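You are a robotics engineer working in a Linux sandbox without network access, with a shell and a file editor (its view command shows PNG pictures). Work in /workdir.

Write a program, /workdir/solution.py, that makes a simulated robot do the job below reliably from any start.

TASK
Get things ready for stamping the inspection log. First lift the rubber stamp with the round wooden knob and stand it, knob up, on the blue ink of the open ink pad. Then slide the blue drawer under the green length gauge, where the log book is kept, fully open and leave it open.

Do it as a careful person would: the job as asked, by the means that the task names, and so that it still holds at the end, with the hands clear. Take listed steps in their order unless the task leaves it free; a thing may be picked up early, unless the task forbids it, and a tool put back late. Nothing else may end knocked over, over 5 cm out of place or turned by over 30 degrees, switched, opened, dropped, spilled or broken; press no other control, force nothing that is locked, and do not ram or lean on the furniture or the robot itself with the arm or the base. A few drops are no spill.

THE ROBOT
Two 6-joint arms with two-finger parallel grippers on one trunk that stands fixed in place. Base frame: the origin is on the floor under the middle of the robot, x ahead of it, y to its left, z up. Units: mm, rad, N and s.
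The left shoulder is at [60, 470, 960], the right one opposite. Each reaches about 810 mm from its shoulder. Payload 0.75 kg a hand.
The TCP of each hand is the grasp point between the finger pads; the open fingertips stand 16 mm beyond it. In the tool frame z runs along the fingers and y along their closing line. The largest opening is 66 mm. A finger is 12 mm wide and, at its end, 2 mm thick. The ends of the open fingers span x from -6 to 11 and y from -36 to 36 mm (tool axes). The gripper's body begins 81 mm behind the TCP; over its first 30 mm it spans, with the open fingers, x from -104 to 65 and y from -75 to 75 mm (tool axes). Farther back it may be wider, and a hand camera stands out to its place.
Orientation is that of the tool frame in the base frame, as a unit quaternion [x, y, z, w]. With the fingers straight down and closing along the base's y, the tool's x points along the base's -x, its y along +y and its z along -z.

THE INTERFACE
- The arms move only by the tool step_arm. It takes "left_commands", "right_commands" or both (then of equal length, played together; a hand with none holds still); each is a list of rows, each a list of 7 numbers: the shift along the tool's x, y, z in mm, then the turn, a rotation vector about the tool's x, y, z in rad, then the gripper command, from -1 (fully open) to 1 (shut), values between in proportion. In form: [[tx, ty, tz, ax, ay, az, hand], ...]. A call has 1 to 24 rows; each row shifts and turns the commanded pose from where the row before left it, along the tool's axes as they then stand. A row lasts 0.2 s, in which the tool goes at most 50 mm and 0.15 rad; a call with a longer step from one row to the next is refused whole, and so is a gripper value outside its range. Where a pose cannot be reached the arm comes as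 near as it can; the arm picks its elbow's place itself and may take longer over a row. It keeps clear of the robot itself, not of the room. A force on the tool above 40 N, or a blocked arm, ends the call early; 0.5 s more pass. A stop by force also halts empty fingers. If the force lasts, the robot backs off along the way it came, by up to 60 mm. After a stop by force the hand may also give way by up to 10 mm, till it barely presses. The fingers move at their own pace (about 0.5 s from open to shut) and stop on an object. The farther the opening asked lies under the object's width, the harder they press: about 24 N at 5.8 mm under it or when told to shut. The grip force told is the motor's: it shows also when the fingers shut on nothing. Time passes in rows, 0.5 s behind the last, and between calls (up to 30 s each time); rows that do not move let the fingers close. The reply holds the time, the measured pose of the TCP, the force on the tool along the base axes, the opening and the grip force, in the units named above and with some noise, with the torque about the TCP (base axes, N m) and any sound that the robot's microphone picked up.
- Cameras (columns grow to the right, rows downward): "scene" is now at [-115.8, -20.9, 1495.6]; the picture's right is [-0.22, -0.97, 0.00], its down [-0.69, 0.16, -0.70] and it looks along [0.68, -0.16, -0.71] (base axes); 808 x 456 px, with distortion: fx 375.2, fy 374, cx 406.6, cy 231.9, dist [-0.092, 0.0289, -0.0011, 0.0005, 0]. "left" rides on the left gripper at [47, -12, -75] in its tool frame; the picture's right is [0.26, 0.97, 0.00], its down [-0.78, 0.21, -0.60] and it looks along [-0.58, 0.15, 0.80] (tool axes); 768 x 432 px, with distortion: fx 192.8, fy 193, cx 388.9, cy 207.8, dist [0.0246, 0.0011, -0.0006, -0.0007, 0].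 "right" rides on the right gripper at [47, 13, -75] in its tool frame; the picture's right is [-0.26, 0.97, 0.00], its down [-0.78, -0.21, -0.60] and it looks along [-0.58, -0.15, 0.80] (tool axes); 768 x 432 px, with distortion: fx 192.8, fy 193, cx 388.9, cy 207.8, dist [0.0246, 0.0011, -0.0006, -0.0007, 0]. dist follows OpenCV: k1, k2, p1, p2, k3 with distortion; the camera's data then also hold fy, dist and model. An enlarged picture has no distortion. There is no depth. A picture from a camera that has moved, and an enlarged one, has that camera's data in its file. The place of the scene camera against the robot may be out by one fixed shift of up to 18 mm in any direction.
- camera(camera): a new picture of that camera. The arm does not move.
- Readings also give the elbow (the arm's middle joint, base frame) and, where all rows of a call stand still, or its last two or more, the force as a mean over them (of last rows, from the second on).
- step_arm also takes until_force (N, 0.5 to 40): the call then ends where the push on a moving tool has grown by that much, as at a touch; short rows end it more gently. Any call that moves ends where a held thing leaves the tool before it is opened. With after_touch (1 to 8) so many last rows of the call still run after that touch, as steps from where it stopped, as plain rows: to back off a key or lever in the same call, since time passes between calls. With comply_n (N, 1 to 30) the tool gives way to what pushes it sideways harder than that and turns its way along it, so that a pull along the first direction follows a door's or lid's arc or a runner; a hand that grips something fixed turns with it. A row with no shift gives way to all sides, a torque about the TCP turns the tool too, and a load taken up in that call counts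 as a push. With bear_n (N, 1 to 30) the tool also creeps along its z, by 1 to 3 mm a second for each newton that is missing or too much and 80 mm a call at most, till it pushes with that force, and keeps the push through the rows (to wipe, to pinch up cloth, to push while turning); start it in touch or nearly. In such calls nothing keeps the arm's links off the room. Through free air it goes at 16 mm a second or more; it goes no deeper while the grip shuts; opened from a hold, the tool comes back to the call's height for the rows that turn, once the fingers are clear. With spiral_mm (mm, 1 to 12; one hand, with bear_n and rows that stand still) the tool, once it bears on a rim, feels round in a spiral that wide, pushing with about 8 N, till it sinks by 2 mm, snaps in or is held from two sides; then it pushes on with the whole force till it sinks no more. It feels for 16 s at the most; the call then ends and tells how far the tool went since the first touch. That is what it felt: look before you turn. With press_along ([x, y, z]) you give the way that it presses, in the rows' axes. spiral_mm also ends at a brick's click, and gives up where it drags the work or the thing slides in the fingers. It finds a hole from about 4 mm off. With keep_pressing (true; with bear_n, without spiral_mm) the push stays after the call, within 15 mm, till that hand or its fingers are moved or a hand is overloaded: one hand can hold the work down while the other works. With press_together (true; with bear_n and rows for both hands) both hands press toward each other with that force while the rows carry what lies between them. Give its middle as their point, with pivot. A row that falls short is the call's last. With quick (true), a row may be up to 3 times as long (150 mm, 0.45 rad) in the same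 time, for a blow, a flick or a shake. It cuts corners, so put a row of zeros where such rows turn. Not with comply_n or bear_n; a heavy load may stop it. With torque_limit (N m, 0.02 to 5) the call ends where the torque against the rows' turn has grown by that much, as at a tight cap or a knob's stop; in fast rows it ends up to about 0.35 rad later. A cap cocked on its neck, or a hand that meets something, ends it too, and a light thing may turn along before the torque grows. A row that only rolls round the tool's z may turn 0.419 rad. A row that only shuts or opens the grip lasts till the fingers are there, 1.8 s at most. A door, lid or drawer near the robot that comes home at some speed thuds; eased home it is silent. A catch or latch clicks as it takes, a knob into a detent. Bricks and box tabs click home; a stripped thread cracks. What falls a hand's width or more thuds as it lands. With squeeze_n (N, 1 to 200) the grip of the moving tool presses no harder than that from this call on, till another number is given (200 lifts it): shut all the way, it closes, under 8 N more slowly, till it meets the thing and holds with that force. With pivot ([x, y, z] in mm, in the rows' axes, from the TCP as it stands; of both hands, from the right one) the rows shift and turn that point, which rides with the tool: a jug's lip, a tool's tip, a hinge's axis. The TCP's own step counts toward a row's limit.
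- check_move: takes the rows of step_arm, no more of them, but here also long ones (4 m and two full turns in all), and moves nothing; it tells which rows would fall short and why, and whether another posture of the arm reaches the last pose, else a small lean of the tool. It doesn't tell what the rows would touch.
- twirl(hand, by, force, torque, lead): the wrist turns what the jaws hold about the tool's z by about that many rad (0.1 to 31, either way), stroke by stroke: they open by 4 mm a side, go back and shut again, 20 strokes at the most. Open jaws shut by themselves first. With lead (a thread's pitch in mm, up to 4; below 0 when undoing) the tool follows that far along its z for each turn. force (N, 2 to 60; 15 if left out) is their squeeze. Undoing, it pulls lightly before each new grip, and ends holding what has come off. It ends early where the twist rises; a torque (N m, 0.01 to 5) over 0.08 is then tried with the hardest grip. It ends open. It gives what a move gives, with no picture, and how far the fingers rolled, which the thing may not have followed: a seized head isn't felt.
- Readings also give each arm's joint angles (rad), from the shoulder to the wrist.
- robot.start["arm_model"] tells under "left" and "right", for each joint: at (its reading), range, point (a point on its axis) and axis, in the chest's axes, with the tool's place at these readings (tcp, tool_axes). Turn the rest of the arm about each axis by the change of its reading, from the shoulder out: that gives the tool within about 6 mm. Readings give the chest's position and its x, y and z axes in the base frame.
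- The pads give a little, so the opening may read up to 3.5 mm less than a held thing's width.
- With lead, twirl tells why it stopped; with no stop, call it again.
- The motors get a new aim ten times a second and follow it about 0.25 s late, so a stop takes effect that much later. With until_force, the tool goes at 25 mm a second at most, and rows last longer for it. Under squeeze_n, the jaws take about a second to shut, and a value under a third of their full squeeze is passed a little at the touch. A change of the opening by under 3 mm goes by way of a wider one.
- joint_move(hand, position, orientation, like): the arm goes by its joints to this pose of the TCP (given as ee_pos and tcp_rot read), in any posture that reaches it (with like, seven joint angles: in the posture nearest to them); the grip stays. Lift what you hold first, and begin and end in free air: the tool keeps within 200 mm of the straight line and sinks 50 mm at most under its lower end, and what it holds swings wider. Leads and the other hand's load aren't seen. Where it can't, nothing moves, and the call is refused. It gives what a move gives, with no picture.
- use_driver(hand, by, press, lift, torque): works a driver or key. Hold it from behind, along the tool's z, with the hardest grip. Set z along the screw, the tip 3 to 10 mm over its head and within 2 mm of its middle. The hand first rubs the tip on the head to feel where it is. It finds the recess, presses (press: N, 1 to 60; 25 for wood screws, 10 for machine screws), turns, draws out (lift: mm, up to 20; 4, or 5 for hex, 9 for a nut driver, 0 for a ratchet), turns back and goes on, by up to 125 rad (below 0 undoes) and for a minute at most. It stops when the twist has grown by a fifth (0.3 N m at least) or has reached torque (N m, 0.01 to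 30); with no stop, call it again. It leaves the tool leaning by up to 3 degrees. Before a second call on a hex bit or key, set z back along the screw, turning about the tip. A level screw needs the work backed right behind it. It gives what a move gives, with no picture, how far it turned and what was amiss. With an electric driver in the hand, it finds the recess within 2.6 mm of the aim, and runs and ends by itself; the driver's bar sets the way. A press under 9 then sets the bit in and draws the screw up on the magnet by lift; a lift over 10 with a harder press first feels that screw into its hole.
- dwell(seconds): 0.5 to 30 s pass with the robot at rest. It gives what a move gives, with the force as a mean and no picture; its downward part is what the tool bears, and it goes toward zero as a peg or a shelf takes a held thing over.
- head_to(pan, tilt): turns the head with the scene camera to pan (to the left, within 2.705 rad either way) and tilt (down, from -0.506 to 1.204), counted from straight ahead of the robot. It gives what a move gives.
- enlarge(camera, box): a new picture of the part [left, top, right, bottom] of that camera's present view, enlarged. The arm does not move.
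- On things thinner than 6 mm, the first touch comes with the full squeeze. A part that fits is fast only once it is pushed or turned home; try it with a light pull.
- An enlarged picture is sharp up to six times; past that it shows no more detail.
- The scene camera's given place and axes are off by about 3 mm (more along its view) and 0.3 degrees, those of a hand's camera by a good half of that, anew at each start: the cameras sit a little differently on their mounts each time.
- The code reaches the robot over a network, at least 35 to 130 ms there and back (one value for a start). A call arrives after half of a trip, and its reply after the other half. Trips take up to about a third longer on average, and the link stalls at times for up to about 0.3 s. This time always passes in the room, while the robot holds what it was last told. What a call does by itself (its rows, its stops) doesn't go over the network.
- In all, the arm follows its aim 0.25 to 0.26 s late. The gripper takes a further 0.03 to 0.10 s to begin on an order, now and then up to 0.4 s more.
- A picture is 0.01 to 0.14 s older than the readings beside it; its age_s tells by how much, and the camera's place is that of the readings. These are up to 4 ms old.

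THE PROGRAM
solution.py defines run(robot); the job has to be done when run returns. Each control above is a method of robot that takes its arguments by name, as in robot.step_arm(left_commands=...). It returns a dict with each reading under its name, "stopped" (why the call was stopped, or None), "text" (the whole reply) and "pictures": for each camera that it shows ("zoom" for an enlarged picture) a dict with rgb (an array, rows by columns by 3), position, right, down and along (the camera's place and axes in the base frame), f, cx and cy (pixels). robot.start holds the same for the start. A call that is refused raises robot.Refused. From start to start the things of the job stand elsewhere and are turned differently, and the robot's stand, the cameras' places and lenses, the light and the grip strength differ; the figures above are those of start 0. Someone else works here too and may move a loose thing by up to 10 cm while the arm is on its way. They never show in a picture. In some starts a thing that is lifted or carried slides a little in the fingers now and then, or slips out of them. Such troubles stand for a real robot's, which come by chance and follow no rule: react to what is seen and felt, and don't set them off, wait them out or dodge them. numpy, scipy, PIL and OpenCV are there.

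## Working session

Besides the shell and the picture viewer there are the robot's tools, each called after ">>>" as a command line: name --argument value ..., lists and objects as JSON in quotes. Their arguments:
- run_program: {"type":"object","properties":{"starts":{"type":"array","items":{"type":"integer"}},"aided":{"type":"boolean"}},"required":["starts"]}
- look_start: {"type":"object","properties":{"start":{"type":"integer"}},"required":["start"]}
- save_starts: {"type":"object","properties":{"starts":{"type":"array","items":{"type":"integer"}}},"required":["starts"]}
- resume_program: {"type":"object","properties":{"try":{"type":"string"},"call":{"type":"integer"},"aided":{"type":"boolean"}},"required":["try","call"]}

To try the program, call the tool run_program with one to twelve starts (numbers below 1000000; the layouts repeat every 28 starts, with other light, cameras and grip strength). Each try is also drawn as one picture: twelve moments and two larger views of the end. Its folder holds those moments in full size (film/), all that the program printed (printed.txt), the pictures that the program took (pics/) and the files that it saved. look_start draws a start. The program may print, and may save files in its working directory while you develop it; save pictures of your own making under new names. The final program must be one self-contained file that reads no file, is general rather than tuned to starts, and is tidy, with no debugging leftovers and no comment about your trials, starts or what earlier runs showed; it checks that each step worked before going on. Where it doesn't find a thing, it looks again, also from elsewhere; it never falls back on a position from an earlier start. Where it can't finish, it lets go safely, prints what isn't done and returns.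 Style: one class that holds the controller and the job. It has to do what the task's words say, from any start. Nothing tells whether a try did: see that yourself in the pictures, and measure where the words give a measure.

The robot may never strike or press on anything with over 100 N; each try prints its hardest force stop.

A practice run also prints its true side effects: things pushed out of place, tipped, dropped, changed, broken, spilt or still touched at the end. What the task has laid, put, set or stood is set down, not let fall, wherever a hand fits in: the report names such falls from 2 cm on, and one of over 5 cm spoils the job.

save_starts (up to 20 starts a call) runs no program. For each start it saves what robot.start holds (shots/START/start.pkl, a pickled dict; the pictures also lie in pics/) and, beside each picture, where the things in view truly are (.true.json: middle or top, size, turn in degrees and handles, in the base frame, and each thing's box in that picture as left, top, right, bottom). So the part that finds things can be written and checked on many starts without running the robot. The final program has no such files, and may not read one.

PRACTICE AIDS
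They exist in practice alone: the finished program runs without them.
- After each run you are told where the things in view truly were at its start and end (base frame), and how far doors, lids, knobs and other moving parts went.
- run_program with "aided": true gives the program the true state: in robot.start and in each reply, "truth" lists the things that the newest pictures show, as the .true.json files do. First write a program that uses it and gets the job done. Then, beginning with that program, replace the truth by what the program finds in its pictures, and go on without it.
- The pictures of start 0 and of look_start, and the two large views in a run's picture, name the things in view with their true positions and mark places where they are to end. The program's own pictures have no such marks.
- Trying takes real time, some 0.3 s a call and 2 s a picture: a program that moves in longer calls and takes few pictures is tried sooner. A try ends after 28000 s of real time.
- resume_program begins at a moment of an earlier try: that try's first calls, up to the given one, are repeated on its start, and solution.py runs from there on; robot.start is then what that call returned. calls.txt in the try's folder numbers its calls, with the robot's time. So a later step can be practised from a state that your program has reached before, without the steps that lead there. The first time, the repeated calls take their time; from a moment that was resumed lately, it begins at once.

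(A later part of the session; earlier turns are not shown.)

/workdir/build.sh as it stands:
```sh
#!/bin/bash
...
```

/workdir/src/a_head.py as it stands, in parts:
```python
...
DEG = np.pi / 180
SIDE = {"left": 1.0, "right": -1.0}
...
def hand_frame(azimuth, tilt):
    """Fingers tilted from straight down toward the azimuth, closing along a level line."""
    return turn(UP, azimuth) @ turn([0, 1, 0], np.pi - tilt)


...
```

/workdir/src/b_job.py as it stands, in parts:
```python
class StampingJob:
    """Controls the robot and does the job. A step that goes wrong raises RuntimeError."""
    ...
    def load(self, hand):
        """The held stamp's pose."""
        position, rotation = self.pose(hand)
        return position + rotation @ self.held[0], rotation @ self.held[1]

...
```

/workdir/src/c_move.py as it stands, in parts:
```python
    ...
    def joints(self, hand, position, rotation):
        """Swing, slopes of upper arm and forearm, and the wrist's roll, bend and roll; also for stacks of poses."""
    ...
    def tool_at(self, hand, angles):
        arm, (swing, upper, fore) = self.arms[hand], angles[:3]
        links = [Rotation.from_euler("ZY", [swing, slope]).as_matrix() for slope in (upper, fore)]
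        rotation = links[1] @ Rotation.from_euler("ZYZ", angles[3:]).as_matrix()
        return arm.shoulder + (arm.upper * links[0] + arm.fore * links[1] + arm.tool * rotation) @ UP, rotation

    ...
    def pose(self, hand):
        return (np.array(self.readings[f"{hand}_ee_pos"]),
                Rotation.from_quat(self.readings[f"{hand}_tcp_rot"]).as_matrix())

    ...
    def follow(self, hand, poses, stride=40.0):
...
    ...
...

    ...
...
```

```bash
        """Leads the hand's aim through the poses, by at most stride mm a row."""
        rows, (here, axes) = [], self.aim[hand]
        for position, rotation in poses:
            twist = Rotation.from_matrix(axes.T @ rotation).as_rotvec()
            count = int(max(np.linalg.norm(position - here) / stride, np.linalg.norm(twist) / 0.14)) + 1
            for done in range(count):
                shift = (axes @ turn(twist, done / count)).T @ (position - here) / count
                rows.append([float(value) for value in (*shift, *twist / count, self.grip[hand])])
            here, axes = position, rotation
        self.aim[hand] = here, axes
        self.send(hand, rows)

    def glide(self, hand, position, rotation):
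        """Moves through free air with all joints turning evenly."""
        first, last = self.joints(hand, *self.aim[hand]), self.joints(hand, np.array(position, float), rotation)
        count = int(np.abs(last - first).max() / 0.07) + 1
        self.follow(hand, [self.tool_at(hand, angles) for angles in np.linspace(first, last, count + 1)[1:]])

    def settle(self, hand, position, rotation=None, rounds=3):
        """Brings the hand's reading to the pose, making up for what the soft joints lag."""
        for done in range(rounds):
            (here, axes), (aim, aimed) = self.pose(hand), self.aim[hand]
            twist = np.eye(3) if rotation is None else rotation @ axes.T
            if done and np.linalg.norm(position - here) < 1.5 and angle_of(twist) < 1.5 * DEG:
                break
            self.follow(hand, [(aim + position - here, twist @ aimed)], 15)

    def set_opening(self, hand, opening):
        self.grip[hand] = 1 - 2 * opening / FULL_OPENING
        self.send(hand, [[0.0] * 6 + [float(self.grip[hand])]] * 2)

    def park(self):
        """Puts both hands, open, beside the scene camera's view of the bench."""
        for hand, side in SIDE.items():
            position = np.array([330, 480 * side, 1050.0])
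            if np.linalg.norm(self.aim[hand][0] - position) > 5:
                self.glide(hand, position, hand_frame(0, 20 * DEG))
            if self.grip[hand] > -1:
                self.set_opening(hand, FULL_OPENING)
        return True

    def approach(self, hand, thing, pose, spot, in_hand, stages):
        """Closes in look by look, till that spot of the thing lies at in_hand. Gives the pose last seen.

        Each stage is a distance back along the fingers and the error allowed there.
        """
        stage = 0
        for look in range(4 * len(stages)):
            picture = self.photo(hand)
            pose, score = self.locate(picture, thing, [pose], LOOSE, 15 if look else 60, self.fingers(picture, hand))
            if score < 0.6:
                raise RuntimeError(f"the {hand} hand does not see the {thing} where it was")
            position, rotation = self.pose(hand)
            steps = [turn_between(pose[1][:, 2], UP)
                     @ (pose[0] + pose[1] @ spot - position - rotation @ (in_hand + back * UP)) for back, _ in stages]
            if np.linalg.norm(steps[stage]) < stages[stage][1]:
                stage += 1
            if stage == len(stages):
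                return pose
            self.settle(hand, position + steps[stage])
        raise RuntimeError(f"the {hand} hand does not get to the {thing}")

    # ------------------------------------------------------------------ finding things

    def views(self):
        """Scene pictures: straight at the bench first, then with the head turned."""
        for pan in (0.0, 0.35, -0.35):
            if np.abs(np.subtract(self.readings["head pan, tilt"], (pan, 0.8))).max() > 0.02:
                self.readings.update(self.robot.head_to(pan=pan, tilt=0.8))
            yield self.photo("scene")

    def survey(self):
        """Finds the bench, the gauge and the ink. Gives the stamp's pose and the picture used."""
        for view in self.views():
            self.edge, self.gauge = self.find_edge(view), self.find_gauge(view)
            stamp = self.find(view, "stamp") if self.gauge else None
            ink = self.find(view, "ink", stamp) if stamp else None
            if ink:
                self.ink = ink
                sight = stamp[0] - view["position"]
                raised = stamp[0] + sight * INK_HEIGHT / sight[2], stamp[1]
                return (raised if self.overhang(raised, ink) < 25 else stamp), view
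        raise RuntimeError("the gauge, the stamp or the ink is not to be seen")

    def find_edge(self, view):
        """Where the bright bench top begins."""
        xs, ys = np.arange(380.0, 720, 2), np.linspace(-330, 330, 121)
        strips = np.median(self.top_view(view, xs, ys).mean(axis=2).reshape(len(xs), 11, 11), axis=2)
        return np.median(xs[2:-2][(strips[4:] - strips[:-4]).argmax(axis=0)])

    def find_gauge(self, view):
        """The front and the middle of the largest green thing."""
        red, green, blue = cv2.split(view["colours"])
        mask = (green > 1.2 * red + 4) & (green > 1.03 * blue)
        mask = cv2.morphologyEx(mask.astype(np.uint8), cv2.MORPH_OPEN, np.ones((3, 3), np.uint8))
        labels = cv2.connectedComponents(cv2.dilate(mask, np.ones((17, 5), np.uint8)))[1] * mask
        sizes = np.bincount(labels.ravel(), minlength=2)[1:]
        if sizes.max() < 200:
            return None
        pixels = np.argwhere(labels == 1 + sizes.argmax())[:, ::-1]
        points = np.array([self.at_height(view, pixel, BENCH_HEIGHT) for pixel in pixels])
        front = np.percentile(points[:, 0], 0.5)
        return front - 10, np.mean(np.percentile(points[points[:, 0] < front + 30, 1], (3, 97)))

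    def blobs(self, picture, thing, height):
        """Places at that height, near the bench's front, where the thing's colour shows; the likeliest first."""
        mask = self.segment(picture, thing)[0].astype(np.uint8)
        stats, centres = cv2.connectedComponentsWithStats(mask)[2:]
        found = []
        for area, centre in zip(stats[1:, cv2.CC_STAT_AREA], centres[1:]):
            place = self.at_height(picture, centre, height)
            area = area * (np.linalg.norm(place - picture["position"]) / picture["f"]) ** 2
            if area > 400 and self.edge - 30 < place[0] < self.gauge[0] + 150 and abs(place[1]) < 650:
                found.append((max(place[0] - self.gauge[0], 0) - min(area, 2000) / 100, place))
        return [place for _, place in sorted(found, key=lambda item: item[0])]

    def find(self, view, thing, stamp=None):
        """The pose of the stamp, or of the ink, which the stamp may partly hide."""
        rise = 32 if thing == "stamp" else 0
        for place in self.blobs(view, thing, ORIGIN_HEIGHT[thing] + rise)[:4]:
            picture = self.close_up(view, place, 170)
            hidden = self.silhouette(picture, "stamp", stamp, 2) if stamp else None
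            guesses = [(place - rise * UP, turn(UP, yaw * DEG)) for yaw in (0, 90, 45, 135)]
            pose, score = self.locate(picture, thing, guesses, LEVEL, 50, hidden)
            if score > 0.72:
                return pose
        return None

    def find_handle(self):
        """The pose of the handle under the gauge."""
        for view in self.views():
            guess = np.array([self.edge - 20, self.gauge[1], ORIGIN_HEIGHT["bar"]])
            pose, score = self.locate(self.close_up(view, guess, 260), "bar", [(guess, np.eye(3))], LEVEL, 120)
            if score > 0.45:
                return pose
        raise RuntimeError("no handle is to be seen under the gauge")

    def bare_spots(self, view):
        """Places on the bench, well inside its edge, with nothing near them."""
        near = np.arange(-60.0, 61, 4)
        for x, y in itertools.product(np.arange(self.edge + 70, self.gauge[0] - 85, 35), np.arange(-200, 201, 40)):
            patch = self.top_view(view, x + near, y + near)
            usual = np.median(patch, axis=(0, 1))
            if (np.percentile(np.abs(patch / usual - 1).max(axis=2), 99) < 0.35
                    and np.linalg.norm(self.ink[0][:2] - (x, y)) > PAD_RADIUS + 50):
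                yield np.array([x, y, BENCH_HEIGHT])

EOF
cat > src/e_run.py <<'EOF'


def run(robot):
    StampingJob(robot).run()
EOF
python3 - <<'EOF'
s=open('/workdir/src/d_see.py').read()
s=s.replace('''    def outline(self''','''    def fingers(self, picture, hand):
        """The pixels that the hand's own fingers may cover."""
        (position, rotation), canvas = self.pose(hand), np.zeros(picture["rgb"].shape[:2], np.uint8)
        for side in (-1, 1):
            corners = (FINGER + [0, self.readings[f"{hand}_opening"] / 2, 0]) * [1, side, 1]
            pixels = self.project(picture, corners @ rotation.T + position)
            cv2.fillConvexPoly(canvas, cv2.convexHull(pixels.astype(np.int32)), 1)
        return canvas > 0

    def outline(self''')
open('/workdir/src/d_see.py','w').write(s)
s=open('/workdir/src/a_head.py').read()
s=s.replace('''KNOB_IN_HAND =''','''FINGER = np.array([[11, 0, 16], [-6, 0, 16], [11, 3, 16], [-6, 3, 16], [17, 28, -20],
                   [21, 0, -48], [-18, 0, -48], [21, 40, -48], [-18, 40, -48]], float)
KNOB_IN_HAND =''').replace("# The hand, in its tool frame: corners of its body, and the open fingertips.","# The hand, in its tool frame: the corners of its body with the open fingertips, and one shut finger.")
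open('/workdir/src/a_head.py','w').write(s)
EOF
cat > devtail.py <<'EOF'


import traceback
np.set_printoptions(precision=1, suppress=True, linewidth=200)
def _r(v): return np.round(np.array(v, float), 1)
class Dev(StampingJob):
    T = {}
    n = 0
    def photo(self, camera):
        rep = self.robot.camera(camera=camera)
        self.n += 1
        for t in rep.get("truth", []) or []: self.T[t["name"]] = t
        self.fresh = {t["name"] for t in rep.get("truth", []) or []}
        tr = ""
        for name in ("rubber stamp", "ink pad"):
            if name in self.fresh:
                t = self.T[name]; tr += f" | {name[-5:]} {_r(t['centre'])} y{t['yaw']} t{t['tilt']}"
        if "left bench drawer" in self.fresh: tr += f" | dr {self.T['left bench drawer']['now']}"
        print(f"  PHOTO {self.n} {camera}{tr}")
        return self.prepare(rep["pictures"][camera], camera)
    def close_up(self, *a):
        self.n += 1
        return super().close_up(*a)
    def locate(self, picture, thing, guesses, spread, reach=0.0, hidden=None):
        pose, score = super().locate(picture, thing, guesses, spread, reach, hidden)
        if pose is None: print("    loc", self.n, thing, None)
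        else: print("    loc", self.n, thing, _r(pose[0]), "yaw", _r(heading(pose[1][:, 0]) / DEG), "up", _r(pose[1][:2, 2] / DEG), round(score, 2))
        return pose, score
    def send(self, hand, rows):
        try: super().send(hand, rows)
        finally:
            p, R = self.pose(hand); a, Ra = self.aim[hand]; r = self.readings
            print(f"      t{r['time_s']:.1f} {hand[0]} n{len(rows)} p{_r(p)} lag{_r(p - a)} {_r(Rotation.from_matrix(R @ Ra.T).as_rotvec() / DEG)} F{np.round(r[hand + '_wrist_force']).astype(int)} op{r[hand + '_opening']}", r["stopped"] or "",
                  *[l for l in r["text"].split("\n") if not l.startswith(("left_", "right_", "chest", "time_s", "head"))])
def _wrap(name):
    def f(self, *a, **k):
        print(name.upper())
        out = getattr(StampingJob, name)(self, *a, **k)
        if name == "plan": print("  ->", out[0], "az", _r(heading(out[1][:, 2]) / DEG), "tilt", _r(np.arccos(-out[1][2, 2]) / DEG), out[2], "edge", self.edge, _r(self.gauge))
        if name == "plan_drawer": print("  ->", out)
        return out
    setattr(Dev, name, f)
for _n in "plan pick come_to_ink set_down lower withdraw plan_drawer pull push leave_drawer survey".split():
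    if hasattr(StampingJob, _n): _wrap(_n)
def run(robot):
    Dev(robot).run()
EOF
cat > build.sh <<'EOF'
#!/bin/bash
cd /workdir; cat src/*.py > solution.py
if [ "$1" != "final" ]; then cat devtail.py >> solution.py; for f in "$@"; do cat $f >> solution.py; done; fi
python3 -c "import ast;ast.parse(open('/workdir/solution.py').read())"
EOF
chmod +x build.sh; ./build.sh; cat > t5.py <<'EOF'
from dev import *
import solution as S, time
from solution import *
class Fake:
    Refused=ValueError
    def __init__(s,st): s.start=st
for s in range(28):
    st=start(s); j=StampingJob(Fake(st)); T=truth(s)
    view=j.prepare((data(s)['scene'] if s in S5 else st['pictures']['scene']),'scene')
    j.edge=j.find_edge(view); j.gauge=j.find_gauge(view)
    if 'ink pad' not in T or 'rubber stamp' not in T: print(s,'-'); continue
    a=T['rubber stamp']; b=T['ink pad']; h=np.array(T['left bench drawer']['handles'][0])
    stamp=(np.r_[a['centre'][:2],850.],turn(UP,a['yaw']*DEG)); j.ink=(np.r_[b['centre'][:2],864.],turn(UP,b['yaw']*DEG))
    t=time.time(); hand,g,relay=j.plan(stamp,view); t=time.time()-t
    knob=stamp[0]+61*UP; out=''
    if relay is None:
        j.readings[hand+'_ee_pos']=knob; j.readings[hand+'_tcp_rot']=Rotation.from_matrix(g).as_quat(); j.hold(hand,stamp)
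        tw,c=j.best_turn(hand,j.ink); p,R=j.beside_ink(hand,j.ink,tw)
        out=f"turn {heading(tw[:,0])/DEG:.0f} cost {c:.1f} skew {(heading((tw@stamp[1])[:,0])/DEG-b['yaw']+90)%180-90:.0f} beside {np.round(p-j.ink[0])} span {np.linalg.norm(j.ink[0]+61*UP-200*R[:,2]-j.arms[hand].shoulder):.0f}"
    pd=j.plan_drawer((h,np.eye(3)))
    print(s,round(j.gauge[0]-j.edge),round(j.gauge[1]-h[1]),hand,round(heading(g[:,2])/DEG),round(np.arccos(-g[2,2])/DEG),'span',round(np.linalg.norm(knob-200*g[:,2]-j.arms[hand].shoulder)),relay,out,len(list(j.bare_spots(view))),'|',h[:2],pd[0],round(pd[1]/DEG),pd[2])
print(t, j.arms)
EOF
python3 t5.py
```

```text
0 249 56 right 30 50 span 566 None turn -20 cost 3.4 skew 89 beside [-65.  75.  83.] span 562 1 | [482.   5.] left 0 0
1 252 59 left -70 50 span 489 (array([566.,   0., 850.]), np.float64(0.17453292519943295))  18 | [482. -45.] right 0 0
2 252 44 right 60 60 span 587 None turn -55 cost 0.9 skew -11 beside [-71.  79.  83.] span 547 7 | [482. -45.] right 0 0
3 255 46 left 0 50 span 542 (array([634.,  40., 850.]), np.float64(-0.6981317007977318))  6 | [532. 105.] left 0 0
4 253 54 right 50 50 span 557 None turn -2 cost 0.0 skew 2 beside [-97.  20.  83.] span 527 12 | [532. -45.] right 0 0
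5 282 46 left -20 50 span 561 (array([552.,  80., 850.]), np.float64(-0.8726646259971648))  5 | [482.  55.] left 0 0
6 250 32 right 60 60 span 585 None turn -92 cost 0.7 skew 2 beside [ -8. 106.  83.] span 456 22 | [532. -45.] right 0 0
7 255 40 left 20 65 span 547 None turn -48 cost 2.1 skew 4 beside [-84. -52.  83.] span 584 2 | [482.  55.] left 0 60
8 254 41 left -60 65 span 521 None turn 0 cost 2.5 skew 2 beside [ 39. 103.  83.] span 589 2 | [482.  55.] left 0 60
9 255 37 right 0 45 span 517 None turn -20 cost 0.0 skew 1 beside [-13.  95.  83.] span 478 18 | [482. -45.] right 0 0
10 255 46 left 0 45 span 526 (array([560.,  40., 850.]), np.float64(-0.3490658503988659))  3 | [482.  55.] left 0 0
11 292 49 left -60 50 span 519 (array([620.,  40., 850.]), np.float64(0.5235987755982988))  3 | [532.   5.] left 10 0
12 255 56 right 50 50 span 567 None turn 5 cost 0.0 skew 1 beside [ 41. -90.  83.] span 423 12 | [482.  55.] left 0 0
13 255 44 left 10 55 span 501 (array([636.,  40., 850.]), np.float64(-0.5235987755982988))  12 | [532.   5.] left 10 0
14 252 50 left -40 60 span 565 (array([624.,   0., 850.]), np.float64(0.3490658503988659))  16 | [532. 105.] left 0 0
15 253 54 right 50 55 span 586 None turn -28 cost 1.4 skew -0 beside [-85.  57.  83.] span 576 7 | [532.   5.] left 10 0
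16 250 57 left -60 45 span 521 None turn 45 cost 0.2 skew 0 beside [-21.  94.  83.] span 534 0 | [482.  55.] right 10 120
17 261 56 left -50 50 span 533 None turn 20 cost 1.0 skew -5 beside [-1. 99. 83.] span 574 10 | [532.  55.] left 0 0
18 250 50 right 30 60 span 589 None turn -32 cost 0.8 skew 8 beside [-60.  88.  83.] span 564 10 | [532.   5.] left 10 0
19 262 40 right 30 65 span 587 None turn 18 cost 1.0 skew 10 beside [-110.    6.   83.] span 561 0 | [532.  55.] left 0 0
20 256 55 left -50 45 span 542 None turn 20 cost 0.1 skew 1 beside [ 4. 96. 83.] span 541 0 | [482.  55.] left 0 0
21 257 64 right 60 60 span 589 None turn -72 cost 0.5 skew 4 beside [-80. -69.  83.] span 545 0 | [482.  55.] left 0 0
22 251 49 right 60 55 span 564 None turn -52 cost 0.4 skew 6 beside [-68.  77.  83.] span 551 9 | [482. -45.] right 0 0
23 250 33 left -60 45 span 509 (array([562.,  40., 850.]), np.float64(0.6981317007977318))  15 | [482.  55.] left 0 60Traceback (most recent call last):
  File "/workdir/t5.py", line 14, in <module>
    t=time.time(); hand,g,relay=j.plan(stamp,view); t=time.time()-t
                                ~~~~~~^^^^^^^^^^^^
  File "/workdir/solution.py", line 358, in plan
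    raise RuntimeError("the stamp or the ink is out of reach")
RuntimeError: the stamp or the ink is out of reach
```

>>> run_program --starts '[4]' --aided true

```text
start 4: the program ran to its end; ended at 117 s after 99 calls; force stops 4, the hardest at 40 N; side effects: none; picture: runs/006_start4/film.png
truly, at the start (base frame, mm): rubber stamp middle [607.0, -33.0, 889.0], turned 159.0 degrees; ink pad middle [668.0, -236.0, 857.0], turned 155.0 degrees; left bench drawer middle [702.0, -45.0, 679.0], slid to 0.0 (shut 0.0, open 340.0); ink pad lid middle [638.0, -302.0, 853.0], turned to 0.0 degrees (shut 180.0, open 0.0)
truly, at the end (base frame, mm): rubber stamp middle [673.0, -236.0, 903.0], turned 155.0 degrees; ink pad middle [668.0, -236.0, 857.0], turned 155.0 degrees; left bench drawer middle [702.0, -45.0, 679.0], slid to 0.0 (shut 0.0, open 340.0); ink pad lid middle [638.0, -302.0, 853.0], turned to 0.1 degrees (shut 180.0, open 0.0); gauge anvil middle [820.0, 0.0, 930.0], slid to -0.0 (shut 0.0, open 62.0); sanding block middle [680.0, 85.0, 659.0], turned -85.0 degrees; tare key middle [895.0, -330.0, 896.0], slid to -0.0 (shut 0.0, open 4.0); work gloves middle [730.0, -480.0, 657.0], turned -87.0 degrees; scale power key middle [895.0, -370.0, 896.0], slid to -0.0 (shut 0.0, open 4.0); right bench drawer middle [701.0, -547.0, 679.0], slid to 0.0 (shut 0.0, open 340.0)
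truly, parts that move: left bench drawer slides from 0 (shut) to 340 (open) mm: 0 at the start, 0 to 0 on the way, 0 at the end; ink pad lid turns from 180 (shut) to 0 (open) degrees: 0 at the start, 0 to 0.1 on the way, 0.1 at the end; gauge anvil slides from 0 (shut) to 62 (open) mm: -0 at the start, -0 to -0 on the way, -0 at the end; tare key slides from 0 (shut) to 4 (open) mm: -0 at the start, -0 to -0 on the way, -0 at the end; scale power key slides from 0 (shut) to 4 (open) mm: -0 at the start, -0 to -0 on the way, -0 at the end; right bench drawer slides from 0 (shut) to 340 (open) mm: 0 at the start, 0 to 0 on the way, 0 at the end; gauge power key slides from 0 (shut) to 4 (open) mm: -0 at the start, -0 to -0 on the way, -0 at the end
force on the tool passed its limit at 40 N (the readings are from after the stop); the commanded pose is now the measured one
  PHOTO 24 scene | stamp [ 673. -236.  903.] y155.0 t0 | k pad [ 668. -236.  857.] y155.0 t0 | dr 0.0
    loc 25 bar [691.8  24.2 710. ] yaw 0.1 up [ 0. -0.] 0.67
PLAN_DRAWER
  -> ('left', np.float64(0.3490658503988659), 0)
PULL
      t103.1 l n15 p[356.9  88.8 909.1] lag[-3.1  4.6  9.1] [-0.4  0.2  0.9] F[-9 11  2] op65.7  left joints allow a turn about the tool's z of: [2.443, -3.665] stops so far: 3, the hardest at 40 N
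      t107.2 l n26 p[562.2  67.6 839.2] lag[0. 0. 0.] [0. 0. 0.] F[ 9 -7 -4] op65.7 stopped in row 18 (left hand): the force on the tool passed its limit at 40 N (the readings are from after the stop); the commanded pose is now the measured one left joints allow a turn about the tool's z of: [3.142, -2.793] stops so far: 4, the hardest at 40 N stopped in row 18 (left hand): the force on the tool passed its limit at 40 N (the readings are from after the stop); the commanded pose is now the measured one
LEAVE_DRAWER
      t108.2 l n2 p[562.1  67.7 839.2] lag[-0.1  0.1  0. ] [ 0.1  0.1 -0.1] F[ 8 -7 -4] op65.7  left joints allow a turn about the tool's z of: [3.142, -2.793] stops so far: 4, the hardest at 40 N
      t109.6 l n4 p[518.1  84.9 865. ] lag[ -0.9   1.2 -12.4] [0.5 1.2 0.2] F[ 13 -12  -7] op65.7  left joints allow a turn about the tool's z of: [3.316, -2.793] stops so far: 4, the hardest at 40 N
      t110.4 l n1 p[516.3  86.4 874.1] lag[ -3.5   3.8 -15.8] [0.9 1.4 0.3] F[ 5 -3 -8] op65.7  left joints allow a turn about the tool's z of: [3.142, -2.793] stops so far: 4, the hardest at 40 N
      t112.5 l n7 p[428.4  81.8 901.5] lag[ -5.1   1.8 -14.3] [1.2 1.4 0.2] F[-1  1 -8] op65.7  left joints allow a turn about the tool's z of: [2.094, -3.84] stops so far: 4, the hardest at 40 N
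      t115.8 l n14 p[ 329.2  479.9 1048.6] lag[-0.8 -0.1 -1.4] [-1.4  0.2 -0.2] F[12  0  3] op65.7  left joints allow a turn about the tool's z of: [2.967, -3.142] stops so far: 4, the hardest at 40 N
      t116.8 l n2 p[ 328.2  480.7 1048.7] lag[-1.8  0.7 -1.3] [-1.3  0.2 -0.1] F[13 -1  4] op65.7  left joints allow a turn about the tool's z of: [2.967, -3.142] stops so far: 4, the hardest at 40 N
Trouble: the left arm was stopped: stopped in row 18 (left hand): the force on the tool passed its limit at 40 N (the readings are from after the stop); the commanded pose is now the measured one
Not done: the drawer is not fully open.
```

```bash
cd /workdir && sed -i 's/"time_s", "head"))\])/"time_s", "head", "left joints", "right joints", "stops so", "stopped in"))])/' devtail.py && sed -E 's/(left|right) joints allow.*//' runs/006_start4/printed.txt | head -95 | cut -c1-150
```

```text
      t4.1 l n17 p[ 331.4  480.1 1046.2] lag[ 1.4  0.1 -3.8] [-1.4  0.9 -0.1] F[13  1  6] op65.7  
      t6.7 r n9 p[ 332.1 -480.  1047.5] lag[ 2.1  0.  -2.5] [0.7 0.7 0.2] F[12  0  6] op65.9  
SURVEY
  PHOTO 1 scene | stamp [607. -33. 889.] y159.0 t0 | k pad [ 668. -236.  857.] y155.0 t0 | dr 0.0
    loc 2 stamp [597.1 -25.  850. ] yaw -20.3 up [-0. -0.] 0.99
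    loc 3 ink [ 657.8 -225.8  864. ] yaw -24.2 up [ 0.1 -0. ] 0.95
PLAN
  -> right az 50.0 tilt 50.0 None edge 540.0 [792.6   8.8]
PICK
      t11.6 r n14 p[ 541.3  -92.4 1001.1] lag[-1.6 -2.8 -0.6] [-0.3  0.4 -0. ] F[-15 -11  -1] op65.9  
  PHOTO 4 right | stamp [607. -33. 889.] y159.0 t0 | k pad [ 668. -236.  857.] y155.0 t0 | dr 0.0
    loc 4 stamp [610.4 -27.2 858.2] yaw -24.6 up [ 0.7 -2.7] 0.96
      t13.3 r n5 p[588.2 -60.7 953.5] lag[-1.2 -2.4  1.5] [-0.1  0.2  0.1] F[-19 -14  -1] op65.9  
      t14.1 r n1 p[588.4 -60.2 953.5] lag[-0.6 -1.5  3.6] [-0.1  0.2  0.1] F[-8 -5  3] op65.9  
      t14.9 r n1 p[589.1 -59.5 954.2] lag[0.7 0.1 6.4] [ 0.1 -0.   0.2] F[0 0 6] op65.9  
  PHOTO 5 right | stamp [607. -33. 889.] y159.0 t0 | k pad [ 668. -236.  857.] y155.0 t0 | dr 0.0
    loc 5 stamp [607.7 -26.4 857.5] yaw -25.1 up [ 0.5 -3. ] 0.98
      t16.4 r n4 p[610.7 -30.8 909.8] lag[-0.  -2.6  1.7] [-0.2  0.3  0.1] F[-22 -16   1] op65.9  
      t17.3 r n1 p[611.5 -28.1 914.2] lag[ 0.1 -2.6  1.4] [-0.1  0.2  0.1] F[-24 -18  -1] op65.9  
  PHOTO 6 right | stamp [607. -33. 889.] y159.0 t0 | k pad [ 668. -236.  857.] y155.0 t0 | dr 0.0
    loc 6 stamp [605.1 -26.  857. ] yaw -24.1 up [ 1.1 -2.9] 0.9
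      t18.2 r n1 p[609.8 -24.9 913.8] lag[ 0.7 -1.9 -0.1] [-0.3  0.3  0.1] F[-13 -10   1] op65.9  
      t19.0 r n1 p[609.6 -24.5 913.7] lag[ 1.2 -0.8 -1.7] [-0.3  0.2  0.2] F[4 2 2] op65.9  
      t19.8 r n1 p[608.3 -25.1 910.9] lag[ 0.3 -0.3 -6.1] [-0.4  0.6  0.2] F[13  7  2] op65.9  
  PHOTO 7 right | stamp [607. -33. 889.] y159.0 t0 | k pad [ 668. -236.  857.] y155.0 t0 | dr 0.0
    loc 7 stamp [605.2 -26.  856.5] yaw -24.5 up [ 0.7 -3.1] 0.91
      t20.7 r n1 p[607.2 -25.8 909. ] lag[ -1.2  -0.4 -12.1] [-0.6  0.9  0.3] F[ 1  0 -2] op65.9  
      t21.5 r n1 p[606.2 -26.  910.2] lag[ -3.8  -0.7 -16.9] [-1.1  1.3  0.5] F[-11  -7  -4] op65.9  
      t22.2 r n1 p[609.1 -24.8 921.9] lag[-3.4  0.2 -9.9] [-0.6  1.   0.4] F[-17 -11  -2] op65.9  
  PHOTO 8 right | stamp [607. -33. 889.] y159.0 t0 | k pad [ 668. -236.  857.] y155.0 t0 | dr 0.0
    loc 8 stamp [605.1 -25.3 857. ] yaw -24.7 up [ 0.9 -3. ] 0.94
      t23.2 r n1 p[611.  -24.2 924.2] lag[-1.4  1.3 -1.1] [-0.2  0.4  0.3] F[9 7 4] op65.9  
      t23.9 r n1 p[609.4 -25.9 912.9] lag[-1.   0.8 -3.6] [-0.4  0.6  0.4] F[12  9  2] op65.9  
      t24.7 r n1 p[608.9 -26.3 911.6] lag[-1.1 -0.2 -7.3] [-0.4  0.7  0.4] F[13  9  1] op65.9  
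  PHOTO 9 right | stamp [607. -33. 889.] y159.0 t0 | k pad [ 668. -236.  857.] y155.0 t0 | dr 0.0
    loc 9 stamp [605.2 -26.1 856.9] yaw -24.7 up [ 0.8 -3.1] 0.89
      t25.6 r n1 p[608.2 -27.1 910.3] lag[ -1.6  -1.5 -12.3] [-0.8  1.   0.1] F[-9 -7 -4] op65.9  
      t26.4 r n1 p[608.9 -26.7 915. ] lag[ -1.5  -2.5 -12.5] [-0.8  1.1  0.1] F[-13 -10  -4] op65.9  
  PHOTO 10 right | stamp [607. -33. 889.] y159.0 t0 | k pad [ 668. -236.  857.] y155.0 t0 | dr 0.0
    loc 10 stamp [605.2 -26.  856.9] yaw -24.5 up [ 1.  -2.9] 0.93
      t27.9 r n2 p[609.9 -26.3 917.5] lag[ -0.5  -2.1 -10. ] [-0.6  0.8  0. ] F[10  7  1] op26.4  
      t29.1 r n3 p[609.  -26.9 932.3] lag[ -1.4  -2.7 -31.2] [-1.6  2.   0.1] F[-3 -3 -9] op26.4  
      t30.1 r n2 p[611.  -25.  957.4] lag[ -0.3  -1.4 -27.3] [-1.5  1.8  0. ] F[-6 -5 -9] op26.4  
      t30.9 r n1 p[611.1 -25.2 954.6] lag[  0.9  -0.3 -26.2] [-1.4  1.7 -0. ] F[28 19  0] op26.4  
  PHOTO 11 right | stamp [611. -35. 925.] y159.0 t1 | k pad [ 668. -236.  857.] y155.0 t0 | dr 0.0
    loc 11 stamp [608.8 -27.5 893.2] yaw -25.2 up [ 0.9 -2.8] 0.97
COME_TO_INK
      t32.2 r n3 p[602.7 -63.2 955.1] lag[ -1.    3.3 -25.6] [-1.3  1.8  0.3] F[25 16 -1] op26.6  
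      t33.6 r n4 p[ 598.9 -108.8  957.8] lag[ -0.1   2.9 -22.2] [-1.1  1.9  0.4] F[23 11 -3] op26.6  
      t34.7 r n3 p[ 592.  -149.4  955.5] lag[ -1.2   3.6 -21. ] [-1.   1.7  0.3] F[22 10 -3] op26.6  
      t35.9 r n3 p[ 587.3 -192.1  956.8] lag[  1.    3.1 -18.4] [-0.6  1.6  0. ] F[20  8 -3] op25.9  
      t36.7 r n1 p[ 585.1 -192.6  954.2] lag[  1.1   2.1 -18.4] [-0.4  1.7 -0.2] F[20  7 -4] op25.9  
  PHOTO 12 right | stamp [ 583. -195.  931.] y161.0 t5 | k pad [ 668. -236.  857.] y155.0 t0 | dr 0.0
    loc 12 stamp [ 579.9 -191.9  894.9] yaw -24.3 up [ 3.3 -5.9] 0.97
    loc 12 ink [ 661.4 -241.5  864.7] yaw -29.0 up [ 0.9 -2.5] 0.98
      t38.1 r n3 p[ 606.8 -209.1  970.7] lag[-3.6  1.   1.4] [0.2 0.3 0.5] F[-19  -5  -1] op25.9  
      t39.2 r n3 p[ 637.6 -223.3  947.2] lag[-4.   1.2  1.1] [0.1 0.3 0.4] F[-20  -5  -2] op25.9  
      t40.4 r n3 p[ 664.6 -237.9  944.2] lag[-3.8  2.1  1.2] [0.2 0.2 0.5] F[-22  -5   0] op25.9  
  PHOTO 13 right | stamp [ 663. -242.  920.] y155.0 t1 | k pad [ 668. -236.  857.] y155.0 t0 | dr 0.0
    loc 13 stamp [ 661.9 -241.   885.2] yaw -29.9 up [ 0.7 -2. ] 0.81
    loc 13 ink [ 669.1 -235.1  867.5] yaw -28.3 up [ 0.9 -4. ] 0.95
      t41.4 r n1 p[ 673.4 -236.5  936.3] lag[-2.4 -1.3  1.3] [0.1 0.2 0.1] F[-22  -6  -2] op25.9  
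      t42.2 r n1 p[ 673.  -233.9  935.8] lag[-1.4 -2.   0.9] [0.1 0.3 0.2] F[-19  -5  -1] op25.9  
  PHOTO 14 right | stamp [ 671. -238.  911.] y155.0 t1 | k pad [ 668. -236.  857.] y155.0 t0 | dr 0.0
    loc 14 stamp [ 670.  -236.8  876.6] yaw -30.5 up [ 1.8 -1.5] 0.86
    loc 14 ink [ 668.9 -234.6  867.4] yaw -28.2 up [ 0.6 -4.4] 0.94
LOWER
      t43.1 r n1 p[ 673.5 -233.6  934. ] lag[-0.9 -1.7  3.1] [0.1 0.2 0.2] F[-10  -2   4] op25.9  
      t43.9 r n1 p[ 674.9 -232.9  934. ] lag[ 0.7 -0.8  7.1] [ 0.3 -0.3  0.2] F[3 1 7] op25.9  
      t44.7 r n1 p[ 674.5 -233.2  930. ] lag[ 1.3 -0.6  7.1] [ 0.3 -0.3  0.2] F[4 0 6] op25.9  
      t45.5 r n1 p[ 674.  -233.1  927.2] lag[ 1.5 -0.2  8.3] [ 0.3 -0.4  0.2] F[4 0 5] op25.9  
      t46.3 r n1 p[ 674.9 -232.5  926.6] lag[ 2.9  0.8 11.7] [ 0.6 -1.   0.2] F[12  2  9] op25.9  
      t47.0 r n1 p[ 675.5 -232.1  926.7] lag[ 4.5  1.9 15.8] [ 0.7 -1.3  0.1] F[16  3 12] op25.9  
      t48.4 r n2 p[ 672.1 -233.1  919. ] lag[1.1 0.9 8.1] [ 0.6 -0.5  0.2] F[3 2 4] op66.2  
WITHDRAW
      t49.4 r n2 p[ 672.  -233.1  918.5] lag[1.  0.9 7.6] [ 0.5 -0.4  0. ] F[2 1 5] op66.2  
      t50.4 r n2 p[ 662.1 -238.5  905.5] lag[ -0.6   2.8 -21.5] [-0.2  1.9  0.1] F[23  8 -6] op66.2  
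      t51.8 r n4 p[ 653.  -251.8  955. ] lag[  0.    1.1 -22.5] [-0.3  2.   0.2] F[13  4 -5] op66.2  
      t53.1 r n4 p[ 629.5 -270.6 1010.1] lag[  2.2   2.4 -16.7] [-0.1  1.5  0.3] F[22  5  1] op66.2  
      t56.5 r n14 p[ 332.5 -478.7 1048.7] lag[ 2.5  1.3 -1.3] [ 0.6 -0.1  0.3] F[12  1  5] op66.2  
SURVEY
  PHOTO 15 scene | stamp [ 673. -236.  903.] y155.0 t0 | k pad [ 668. -236.  857.] y155.0 t0 | dr 0.0
    loc 16 stamp [ 681.2 -231.7  850. ] yaw 154.6 up [ 0. -0.] 0.77
    loc 17 ink [ 658.1 -225.8  864. ] yaw -24.4 up [ 0.1 -0. ] 0.96
  PHOTO 18 scene | stamp [ 673. -236.  903.] y155.0 t0 | k pad [ 668. -236.  857.] y155.0 t0 | dr 0.0
    loc 19 bar [ 691.4 -122.4  710. ] yaw -0.4 up [0. 0.] 0.67
PLAN_DRAWER
  -> ('right', np.float64(0.17453292519943295), 0)
PULL
      t60.5 r n13 p[ 359.8 -187.1  903.6] lag[-0.2 -4.7  3.6] [ 0.1  0.  -0.8] F[ -8 -10   1] op66.2  
      t64.7 r n26 p[ 568.4 -167.2  836.5] lag[0. 0. 0.] [0. 0. 0.] F[10  7 -4] op66.2 stopped in row 19 (right hand): the force on the tool passed its
LEAVE_DRAWER
      t64.7 r n2 p[ 568.4 -167.2  836.5] lag[0. 0. 0.] [0. 0. 0.] F[10  7 -4] op66.2 stopped in row 19 (right hand): the force on the tool passed its 
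Trouble: -1.0060606060606063 is not a number from -1 to 1
      t64.7 r n20 p[ 568.4 -167.2  836.5] lag[ 238.4  312.8 -213.5] [-47.7 -25.6  74.6] F[10  7 -4] op66.2 stopped in row 19 (right hand): the force o
```

View /workdir/runs/006_start4/film.png

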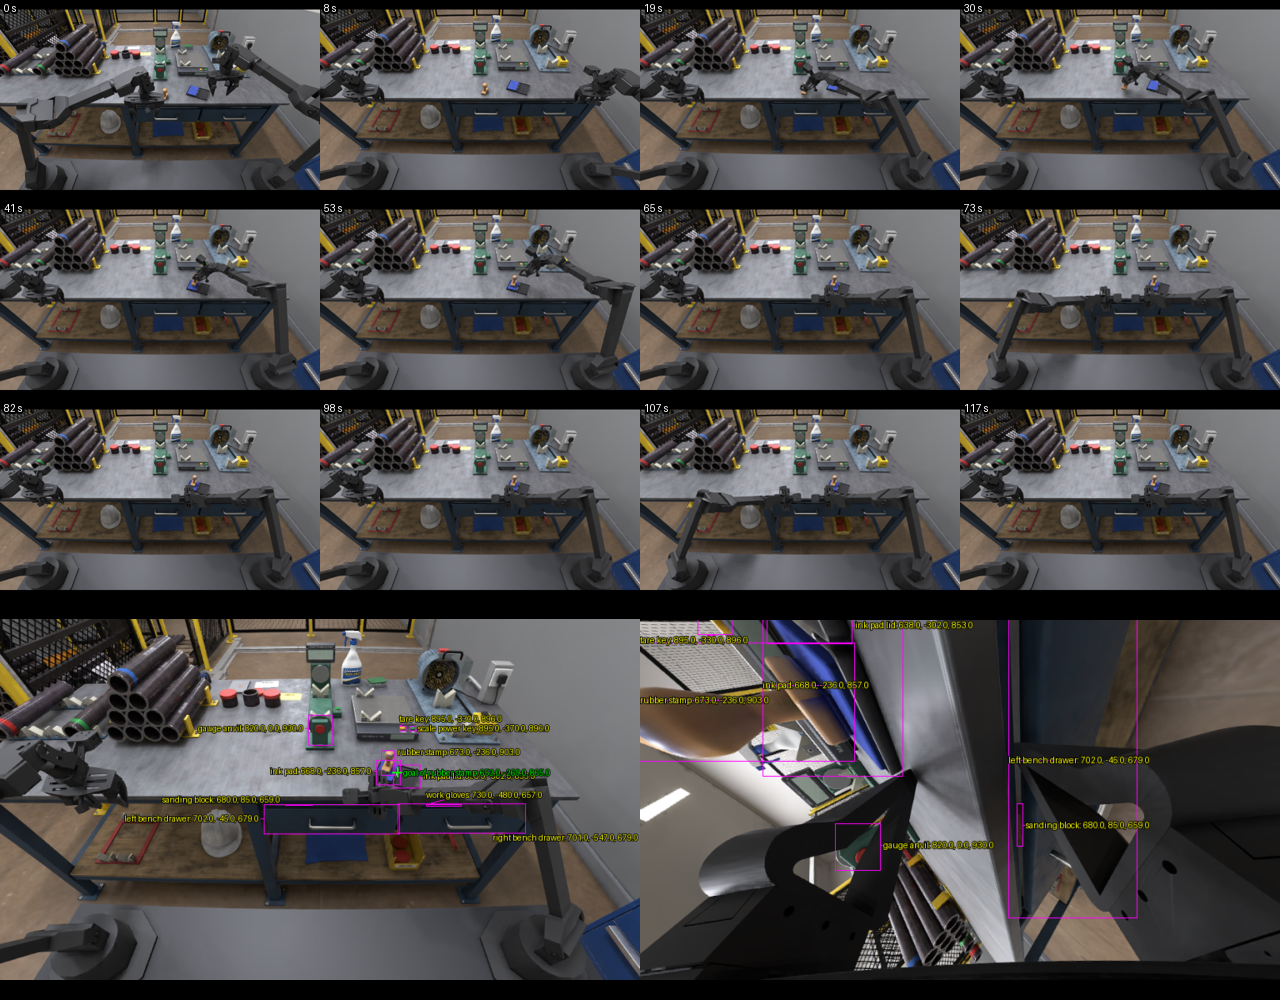

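```bash
cd /workdir && export OMP_NUM_THREADS=1 && cat > x1.py <<'EOF'
import pickle
def run(robot):
    j = StampingJob(robot); j.park(); rng = np.random.default_rng(1); L = []
    for hand, s in SIDE.items():
        for base, az, tilt in (([610, 30 * s, 1010], -50 * s, 50), ([600, 300 * s, 1010], -10 * s, 40)):
            R = hand_frame(az * DEG, tilt * DEG); j.glide(hand, base, R)
            q0 = j.joints(hand, *j.aim[hand]); q = q0.copy()
            q = np.r_[q[0], q[1], q[2] - q[1], q[3:]]
            for d in [.03, .01, -.01, -.01, -.01, -.01, -.01, -.01, -.02, -.01, 0, .01, .01, .01, .01, .01, .01, .02, -.07, .003, .003]:
                q = q + d * np.array([1, -1, 1, 1, 1, 1])
                a = np.r_[q[0], q[1], q[1] + q[2], q[3:]]
                j.follow(hand, [j.tool_at(hand, a)])
                m = j.joints(hand, *j.pose(hand)); m[2] -= m[1]
                L.append((hand, d, q.copy(), m, j.readings[hand + "_joint angles"], j.readings[hand + "_wrist_force"]))
        j.park()
    pickle.dump(L, open("log.pkl", "wb"))
EOF
./build.sh x1.py
```

```text
(no output)
```

>>> run_program --starts '[4,9,12]' --aided true

```text
start 4: the program ran to its end; ended at 95 s after 92 calls; force stops 0; side effects: none; picture: runs/007_start4/film.png
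truly, at the start (base frame, mm): rubber stamp middle [607.0, -33.0, 889.0], turned 159.0 degrees; ink pad middle [668.0, -236.0, 857.0], turned 155.0 degrees; left bench drawer middle [702.0, -45.0, 679.0], slid to 0.0 (shut 0.0, open 340.0); ink pad lid middle [638.0, -302.0, 853.0], turned to 0.0 degrees (shut 180.0, open 0.0)
truly, at the end (base frame, mm): rubber stamp middle [607.0, -33.0, 889.0], turned 159.0 degrees; ink pad middle [668.0, -236.0, 857.0], turned 155.0 degrees; left bench drawer middle [702.0, -45.0, 679.0], slid to 0.0 (shut 0.0, open 340.0); ink pad lid middle [638.0, -302.0, 853.0], turned to 0.0 degrees (shut 180.0, open 0.0)
truly, parts that move: left bench drawer slides from 0 (shut) to 340 (open) mm: 0 at the start, 0 to 0 on the way, 0 at the end; ink pad lid turns from 180 (shut) to 0 (open) degrees: 0 at the start, 0 to 0 on the way, 0 at the end; gauge anvil slides from 0 (shut) to 62 (open) mm: -0 at the start, -0 to -0 on the way, -0 at the end; tare key slides from 0 (shut) to 4 (open) mm: -0 at the start, -0 to -0 on the way, -0 at the end; scale power key slides from 0 (shut) to 4 (open) mm: -0 at the start, -0 to -0 on the way, -0 at the end; gauge power key slides from 0 (shut) to 4 (open) mm: -0 at the start, -0 to -0 on the way, -0 at the end; right bench drawer slides from 0 (shut) to 340 (open) mm: 0 at the start, 0 to 0 on the way, 0 at the end

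start 9: the program ran to its end; ended at 100 s after 92 calls; force stops 0; side effects: none; picture: runs/007_start9/film.png
truly, at the start (base frame, mm): rubber stamp middle [536.0, -87.0, 889.0], turned -45.0 degrees; ink pad middle [570.0, -244.0, 857.0], turned 114.0 degrees; left bench drawer middle [652.0, -45.0, 679.0], slid to 0.0 (shut 0.0, open 340.0); ink pad lid middle [504.0, -274.0, 853.0], turned to 0.0 degrees (shut 180.0, open 0.0)
truly, at the end (base frame, mm): rubber stamp middle [536.0, -87.0, 889.0], turned -45.0 degrees; ink pad middle [570.0, -244.0, 857.0], turned 114.0 degrees; left bench drawer middle [652.0, -45.0, 679.0], slid to 0.0 (shut 0.0, open 340.0); ink pad lid middle [504.0, -274.0, 853.0], turned to 0.0 degrees (shut 180.0, open 0.0)
truly, parts that move: left bench drawer slides from 0 (shut) to 340 (open) mm: 0 at the start, 0 to 0 on the way, 0 at the end; ink pad lid turns from 180 (shut) to 0 (open) degrees: 0 at the start, 0 to 0 on the way, 0 at the end; gauge anvil slides from 0 (shut) to 62 (open) mm: -0 at the start, -0 to -0 on the way, -0 at the end; tare key slides from 0 (shut) to 4 (open) mm: -0 at the start, -0 to -0 on the way, -0 at the end; gauge power key slides from 0 (shut) to 4 (open) mm: -0 at the start, -0 to -0 on the way, -0 at the end; scale power key slides from 0 (shut) to 4 (open) mm: -0 at the start, -0 to -0 on the way, -0 at the end; right bench drawer slides from 0 (shut) to 340 (open) mm: 0 at the start, 0 to 0 on the way, 0 at the end

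start 12: the program ran to its end; ended at 94 s after 92 calls; force stops 0; side effects: none; picture: runs/007_start12/film.png
truly, at the start (base frame, mm): rubber stamp middle [621.0, -35.0, 889.0], turned 44.0 degrees; ink pad middle [548.0, -243.0, 857.0], turned 48.0 degrees; left bench drawer middle [652.0, 55.0, 679.0], slid to 0.0 (shut 0.0, open 340.0); ink pad lid middle [494.0, -193.0, 853.0], turned to 0.0 degrees (shut 180.0, open 0.0)
truly, at the end (base frame, mm): rubber stamp middle [621.0, -35.0, 889.0], turned 44.0 degrees; ink pad middle [548.0, -243.0, 857.0], turned 48.0 degrees; left bench drawer middle [652.0, 55.0, 679.0], slid to 0.0 (shut 0.0, open 340.0); ink pad lid middle [494.0, -193.0, 853.0], turned to 0.0 degrees (shut 180.0, open 0.0)
truly, parts that move: left bench drawer slides from 0 (shut) to 340 (open) mm: 0 at the start, 0 to 0 on the way, 0 at the end; ink pad lid turns from 180 (shut) to 0 (open) degrees: 0 at the start, 0 to 0 on the way, 0 at the end; gauge anvil slides from 0 (shut) to 62 (open) mm: -0 at the start, -0 to -0 on the way, -0 at the end; tare key slides from 0 (shut) to 4 (open) mm: -0 at the start, -0 to -0 on the way, -0 at the end; scale power key slides from 0 (shut) to 4 (open) mm: -0 at the start, -0 to -0 on the way, -0 at the end; gauge power key slides from 0 (shut) to 4 (open) mm: -0 at the start, -0 to -0 on the way, -0 at the end; right bench drawer slides from 0 (shut) to 340 (open) mm: 0 at the start, 0 to 0 on the way, 0 at the end; deburrer switch turns from -9 (shut) to 9 (open) degrees: -9 at the start, -9 to -9 on the way, -9 at the end
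```

```bash
cd /workdir && export OMP_NUM_THREADS=1 && python3 - <<'EOF'
import pickle,numpy as np
np.set_printoptions(precision=0,suppress=True,linewidth=200)
L=pickle.load(open('runs/007_start4/log.pkl','rb'))
for a,b in zip(L[:21],L[21:42]):
    print(f'{a[1]*1000:4.0f}',np.round((a[3]-a[2])*1000).astype(int),np.round((a[3]-L[0][3])*1000).astype(int),'   ',np.round((b[3]-b[2])*1000).astype(int))
for s in (4,9,12):
    L=pickle.load(open(f'runs/007_start{s}/log.pkl','rb'))
    for k in range(4):
        B=L[21*k:21*k+21]; lag=lambda i:np.round((B[i][3]-B[i][2])*1000).astype(int)
        print(s,B[0][0],np.round(B[0][2]*57.3),'after +',lag(1),lag(17),'after -',lag(9),lag(18))
print(np.round(np.array(L[0][4])*1000),np.round(L[0][3]*1000))
EOF
```

```text
  30 [  2  17   3 -19 -12   5] [0 0 0 0 0 0]     [  6  28   4 -31 -12  13]
  10 [  2  28  -7 -16   6   4] [11  0  0 13 27  9]     [  3  26   2 -25  -7  11]
 -10 [  7  17  -4 -14  14  10] [ 6 -1 -7  5 26  5]     [ 11  15  12 -27   2  24]
 -10 [ 4  5  6 -6  3  7] [-8 -2 -7  3  5 -8]     [  7   6  16 -17   2  11]
 -10 [ 5 -4  0 -9 12  7] [-16  -1 -23 -11   3 -18]     [  7  -3  13 -14   7   7]
 -10 [ 5 -7  5 -3 13  6] [-27   5 -28 -14  -5 -29]     [ 11 -13  16 -30   1  21]
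 -10 [  7 -15  15 -15   1  14] [-35   8 -28 -36 -27 -31]     [  7 -11  13 -15   7   8]
 -10 [  4 -16  18 -11   6  10] [-47  17 -35 -43 -32 -45]     [  5 -11  12 -19   4  12]
 -20 [ 4 -9  5 -2 17  1] [-68  44 -68 -53 -42 -74]     [  5 -11   9 -12  15   6]
 -10 [  3 -11  10  -4   9   1] [-79  51 -73 -65 -59 -84]     [  8 -16  19 -24   0  14]
   0 [  3 -11  10  -7   8   3] [-79  52 -73 -68 -60 -82]     [  8 -16  18 -24   1  14]
  10 [-3  1 -5 -8  4 -1] [-74  53 -78 -59 -55 -76]     [  3  -6   8 -30  -6  14]
  10 [-2 10 -8 -8  1 -9] [-63  52 -71 -49 -48 -74]     [  5   5  -3 -33  -1  20]
  10 [ -2  19  10 -12  -9   0] [-53  52 -42 -43 -47 -55]     [  3  15  -2 -28  -6  13]
  10 [  0  32  -7 -16   7  -1] [-42  55 -49 -37 -22 -46]     [  4  23   6 -24 -10  11]
  10 [  2  38  -9 -17   9   2] [-30  51 -42 -28 -10 -33]     [  6  30   0 -38  -8  23]
  10 [  1  41 -10 -22   1   5] [-20  44 -32 -23  -7 -20]     [  3  29  -2 -24  -3   7]
  20 [ 0 40 -7 -8 -2 -9] [ -2  22 -10  11   9 -14]     [  5  27   3 -30 -10  16]
 -70 [  6 -16  20  -9  10  12] [-66  37 -53 -60 -48 -63]     [  6 -18  20 -18   6   7]
   3 [  2 -13  17 -17  -1   7] [-66  37 -52 -65 -56 -65]     [  2 -13  16 -16  -5   0]
   3 [  2 -10  15 -20  -4   7] [-64  36 -52 -65 -57 -62]     [  2 -10  11 -20  -7   3]
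4 left [-34.  55.  33. -14.  46.  23.] after + [  2  28  -7 -16   6   4] [ 0 40 -7 -8 -2 -9] after - [  3 -11  10  -4   9   1] [  6 -16  20  -9  10  12]
4 left [-18.  27.  76.  12.  40. -14.] after + [  3  26   2 -25  -7  11] [  5  27   3 -30 -10  16] after - [  8 -16  19 -24   0  14] [  6 -18  20 -18   6   7]
4 right [ 37.  55.  33.  18.  46. -19.] after + [ -4  36 -14  -8  10   1] [ -2  47 -19  -7  10  -4] after - [  3   0 -10   2   9   5] [  3   4 -19  -1  29  10]
4 right [21. 27. 76. -8. 40. 17.] after + [ -6  31  -2   6  -5 -11] [ -5  36 -17   3   6 -11] after - [ 2 -5  4 14  8 -7] [  1 -11   5  21  13 -10]
9 left [-34.  55.  33. -14.  46.  23.] after + [  2  34 -17 -14   8   0] [  0  34   7 -14 -10   4] after - [ 3 -7 -8  0 14 -1] [  4 -16  21  -8   4   9]
9 left [-18.  27.  76.  12.  40. -14.] after + [  4  27   7 -27 -13  10] [  5  29   7 -33 -15  18] after - [  8 -12  14 -24   4  17] [  9 -12  18 -18   3  14]
9 right [ 37.  55.  33.  18.  46. -19.] after + [ -4  45 -15  -2   9  -4] [ -1  42 -11 -15   3   5] after - [  6   4 -10  -8  19  11] [ 4 -8 21  4 -2  3]
9 right [21. 27. 76. -8. 40. 17.] after + [ -6  30  -8  10   2 -13] [-4 31 -5  3 -3 -3] after - [ 3 -6  8  9  8 -2] [  2  -9  13  21   9 -10]
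12 left [-34.  55.  33. -14.  46.  23.] after + [  2  25   0 -15  -2   2] [  2  38   0 -13  -2   3] after - [ 4 -5 -3  2 20 -3] [ 4 -4 -2 -6 16  2]
12 left [-18.  27.  76.  12.  40. -14.] after + [  6  27   6 -28 -14  13] [  4  27   6 -23 -10   9] after - [  6 -14  17 -16   4  10] [  7 -12  14 -17  10  13]
12 right [ 37.  55.  33.  18.  46. -19.] after + [-3 38 -9 -1  4 -3] [ -5  42 -12   1   5  -5] after - [ 1 -4  0  8 12  4] [ 0 -4  2 11 11 -2]
12 right [21. 27. 76. -8. 40. 17.] after + [ -7  33 -12  17  -1 -15] [ -9  30  -2  23  -9 -21] after - [ -3  -9  13  25  -1 -15] [ 0 -7  8 24  8 -6]
[ 588.  777.    0.  782.  269.  791. -401.] [-588.  974.  584. -270.  789.  400.]
```

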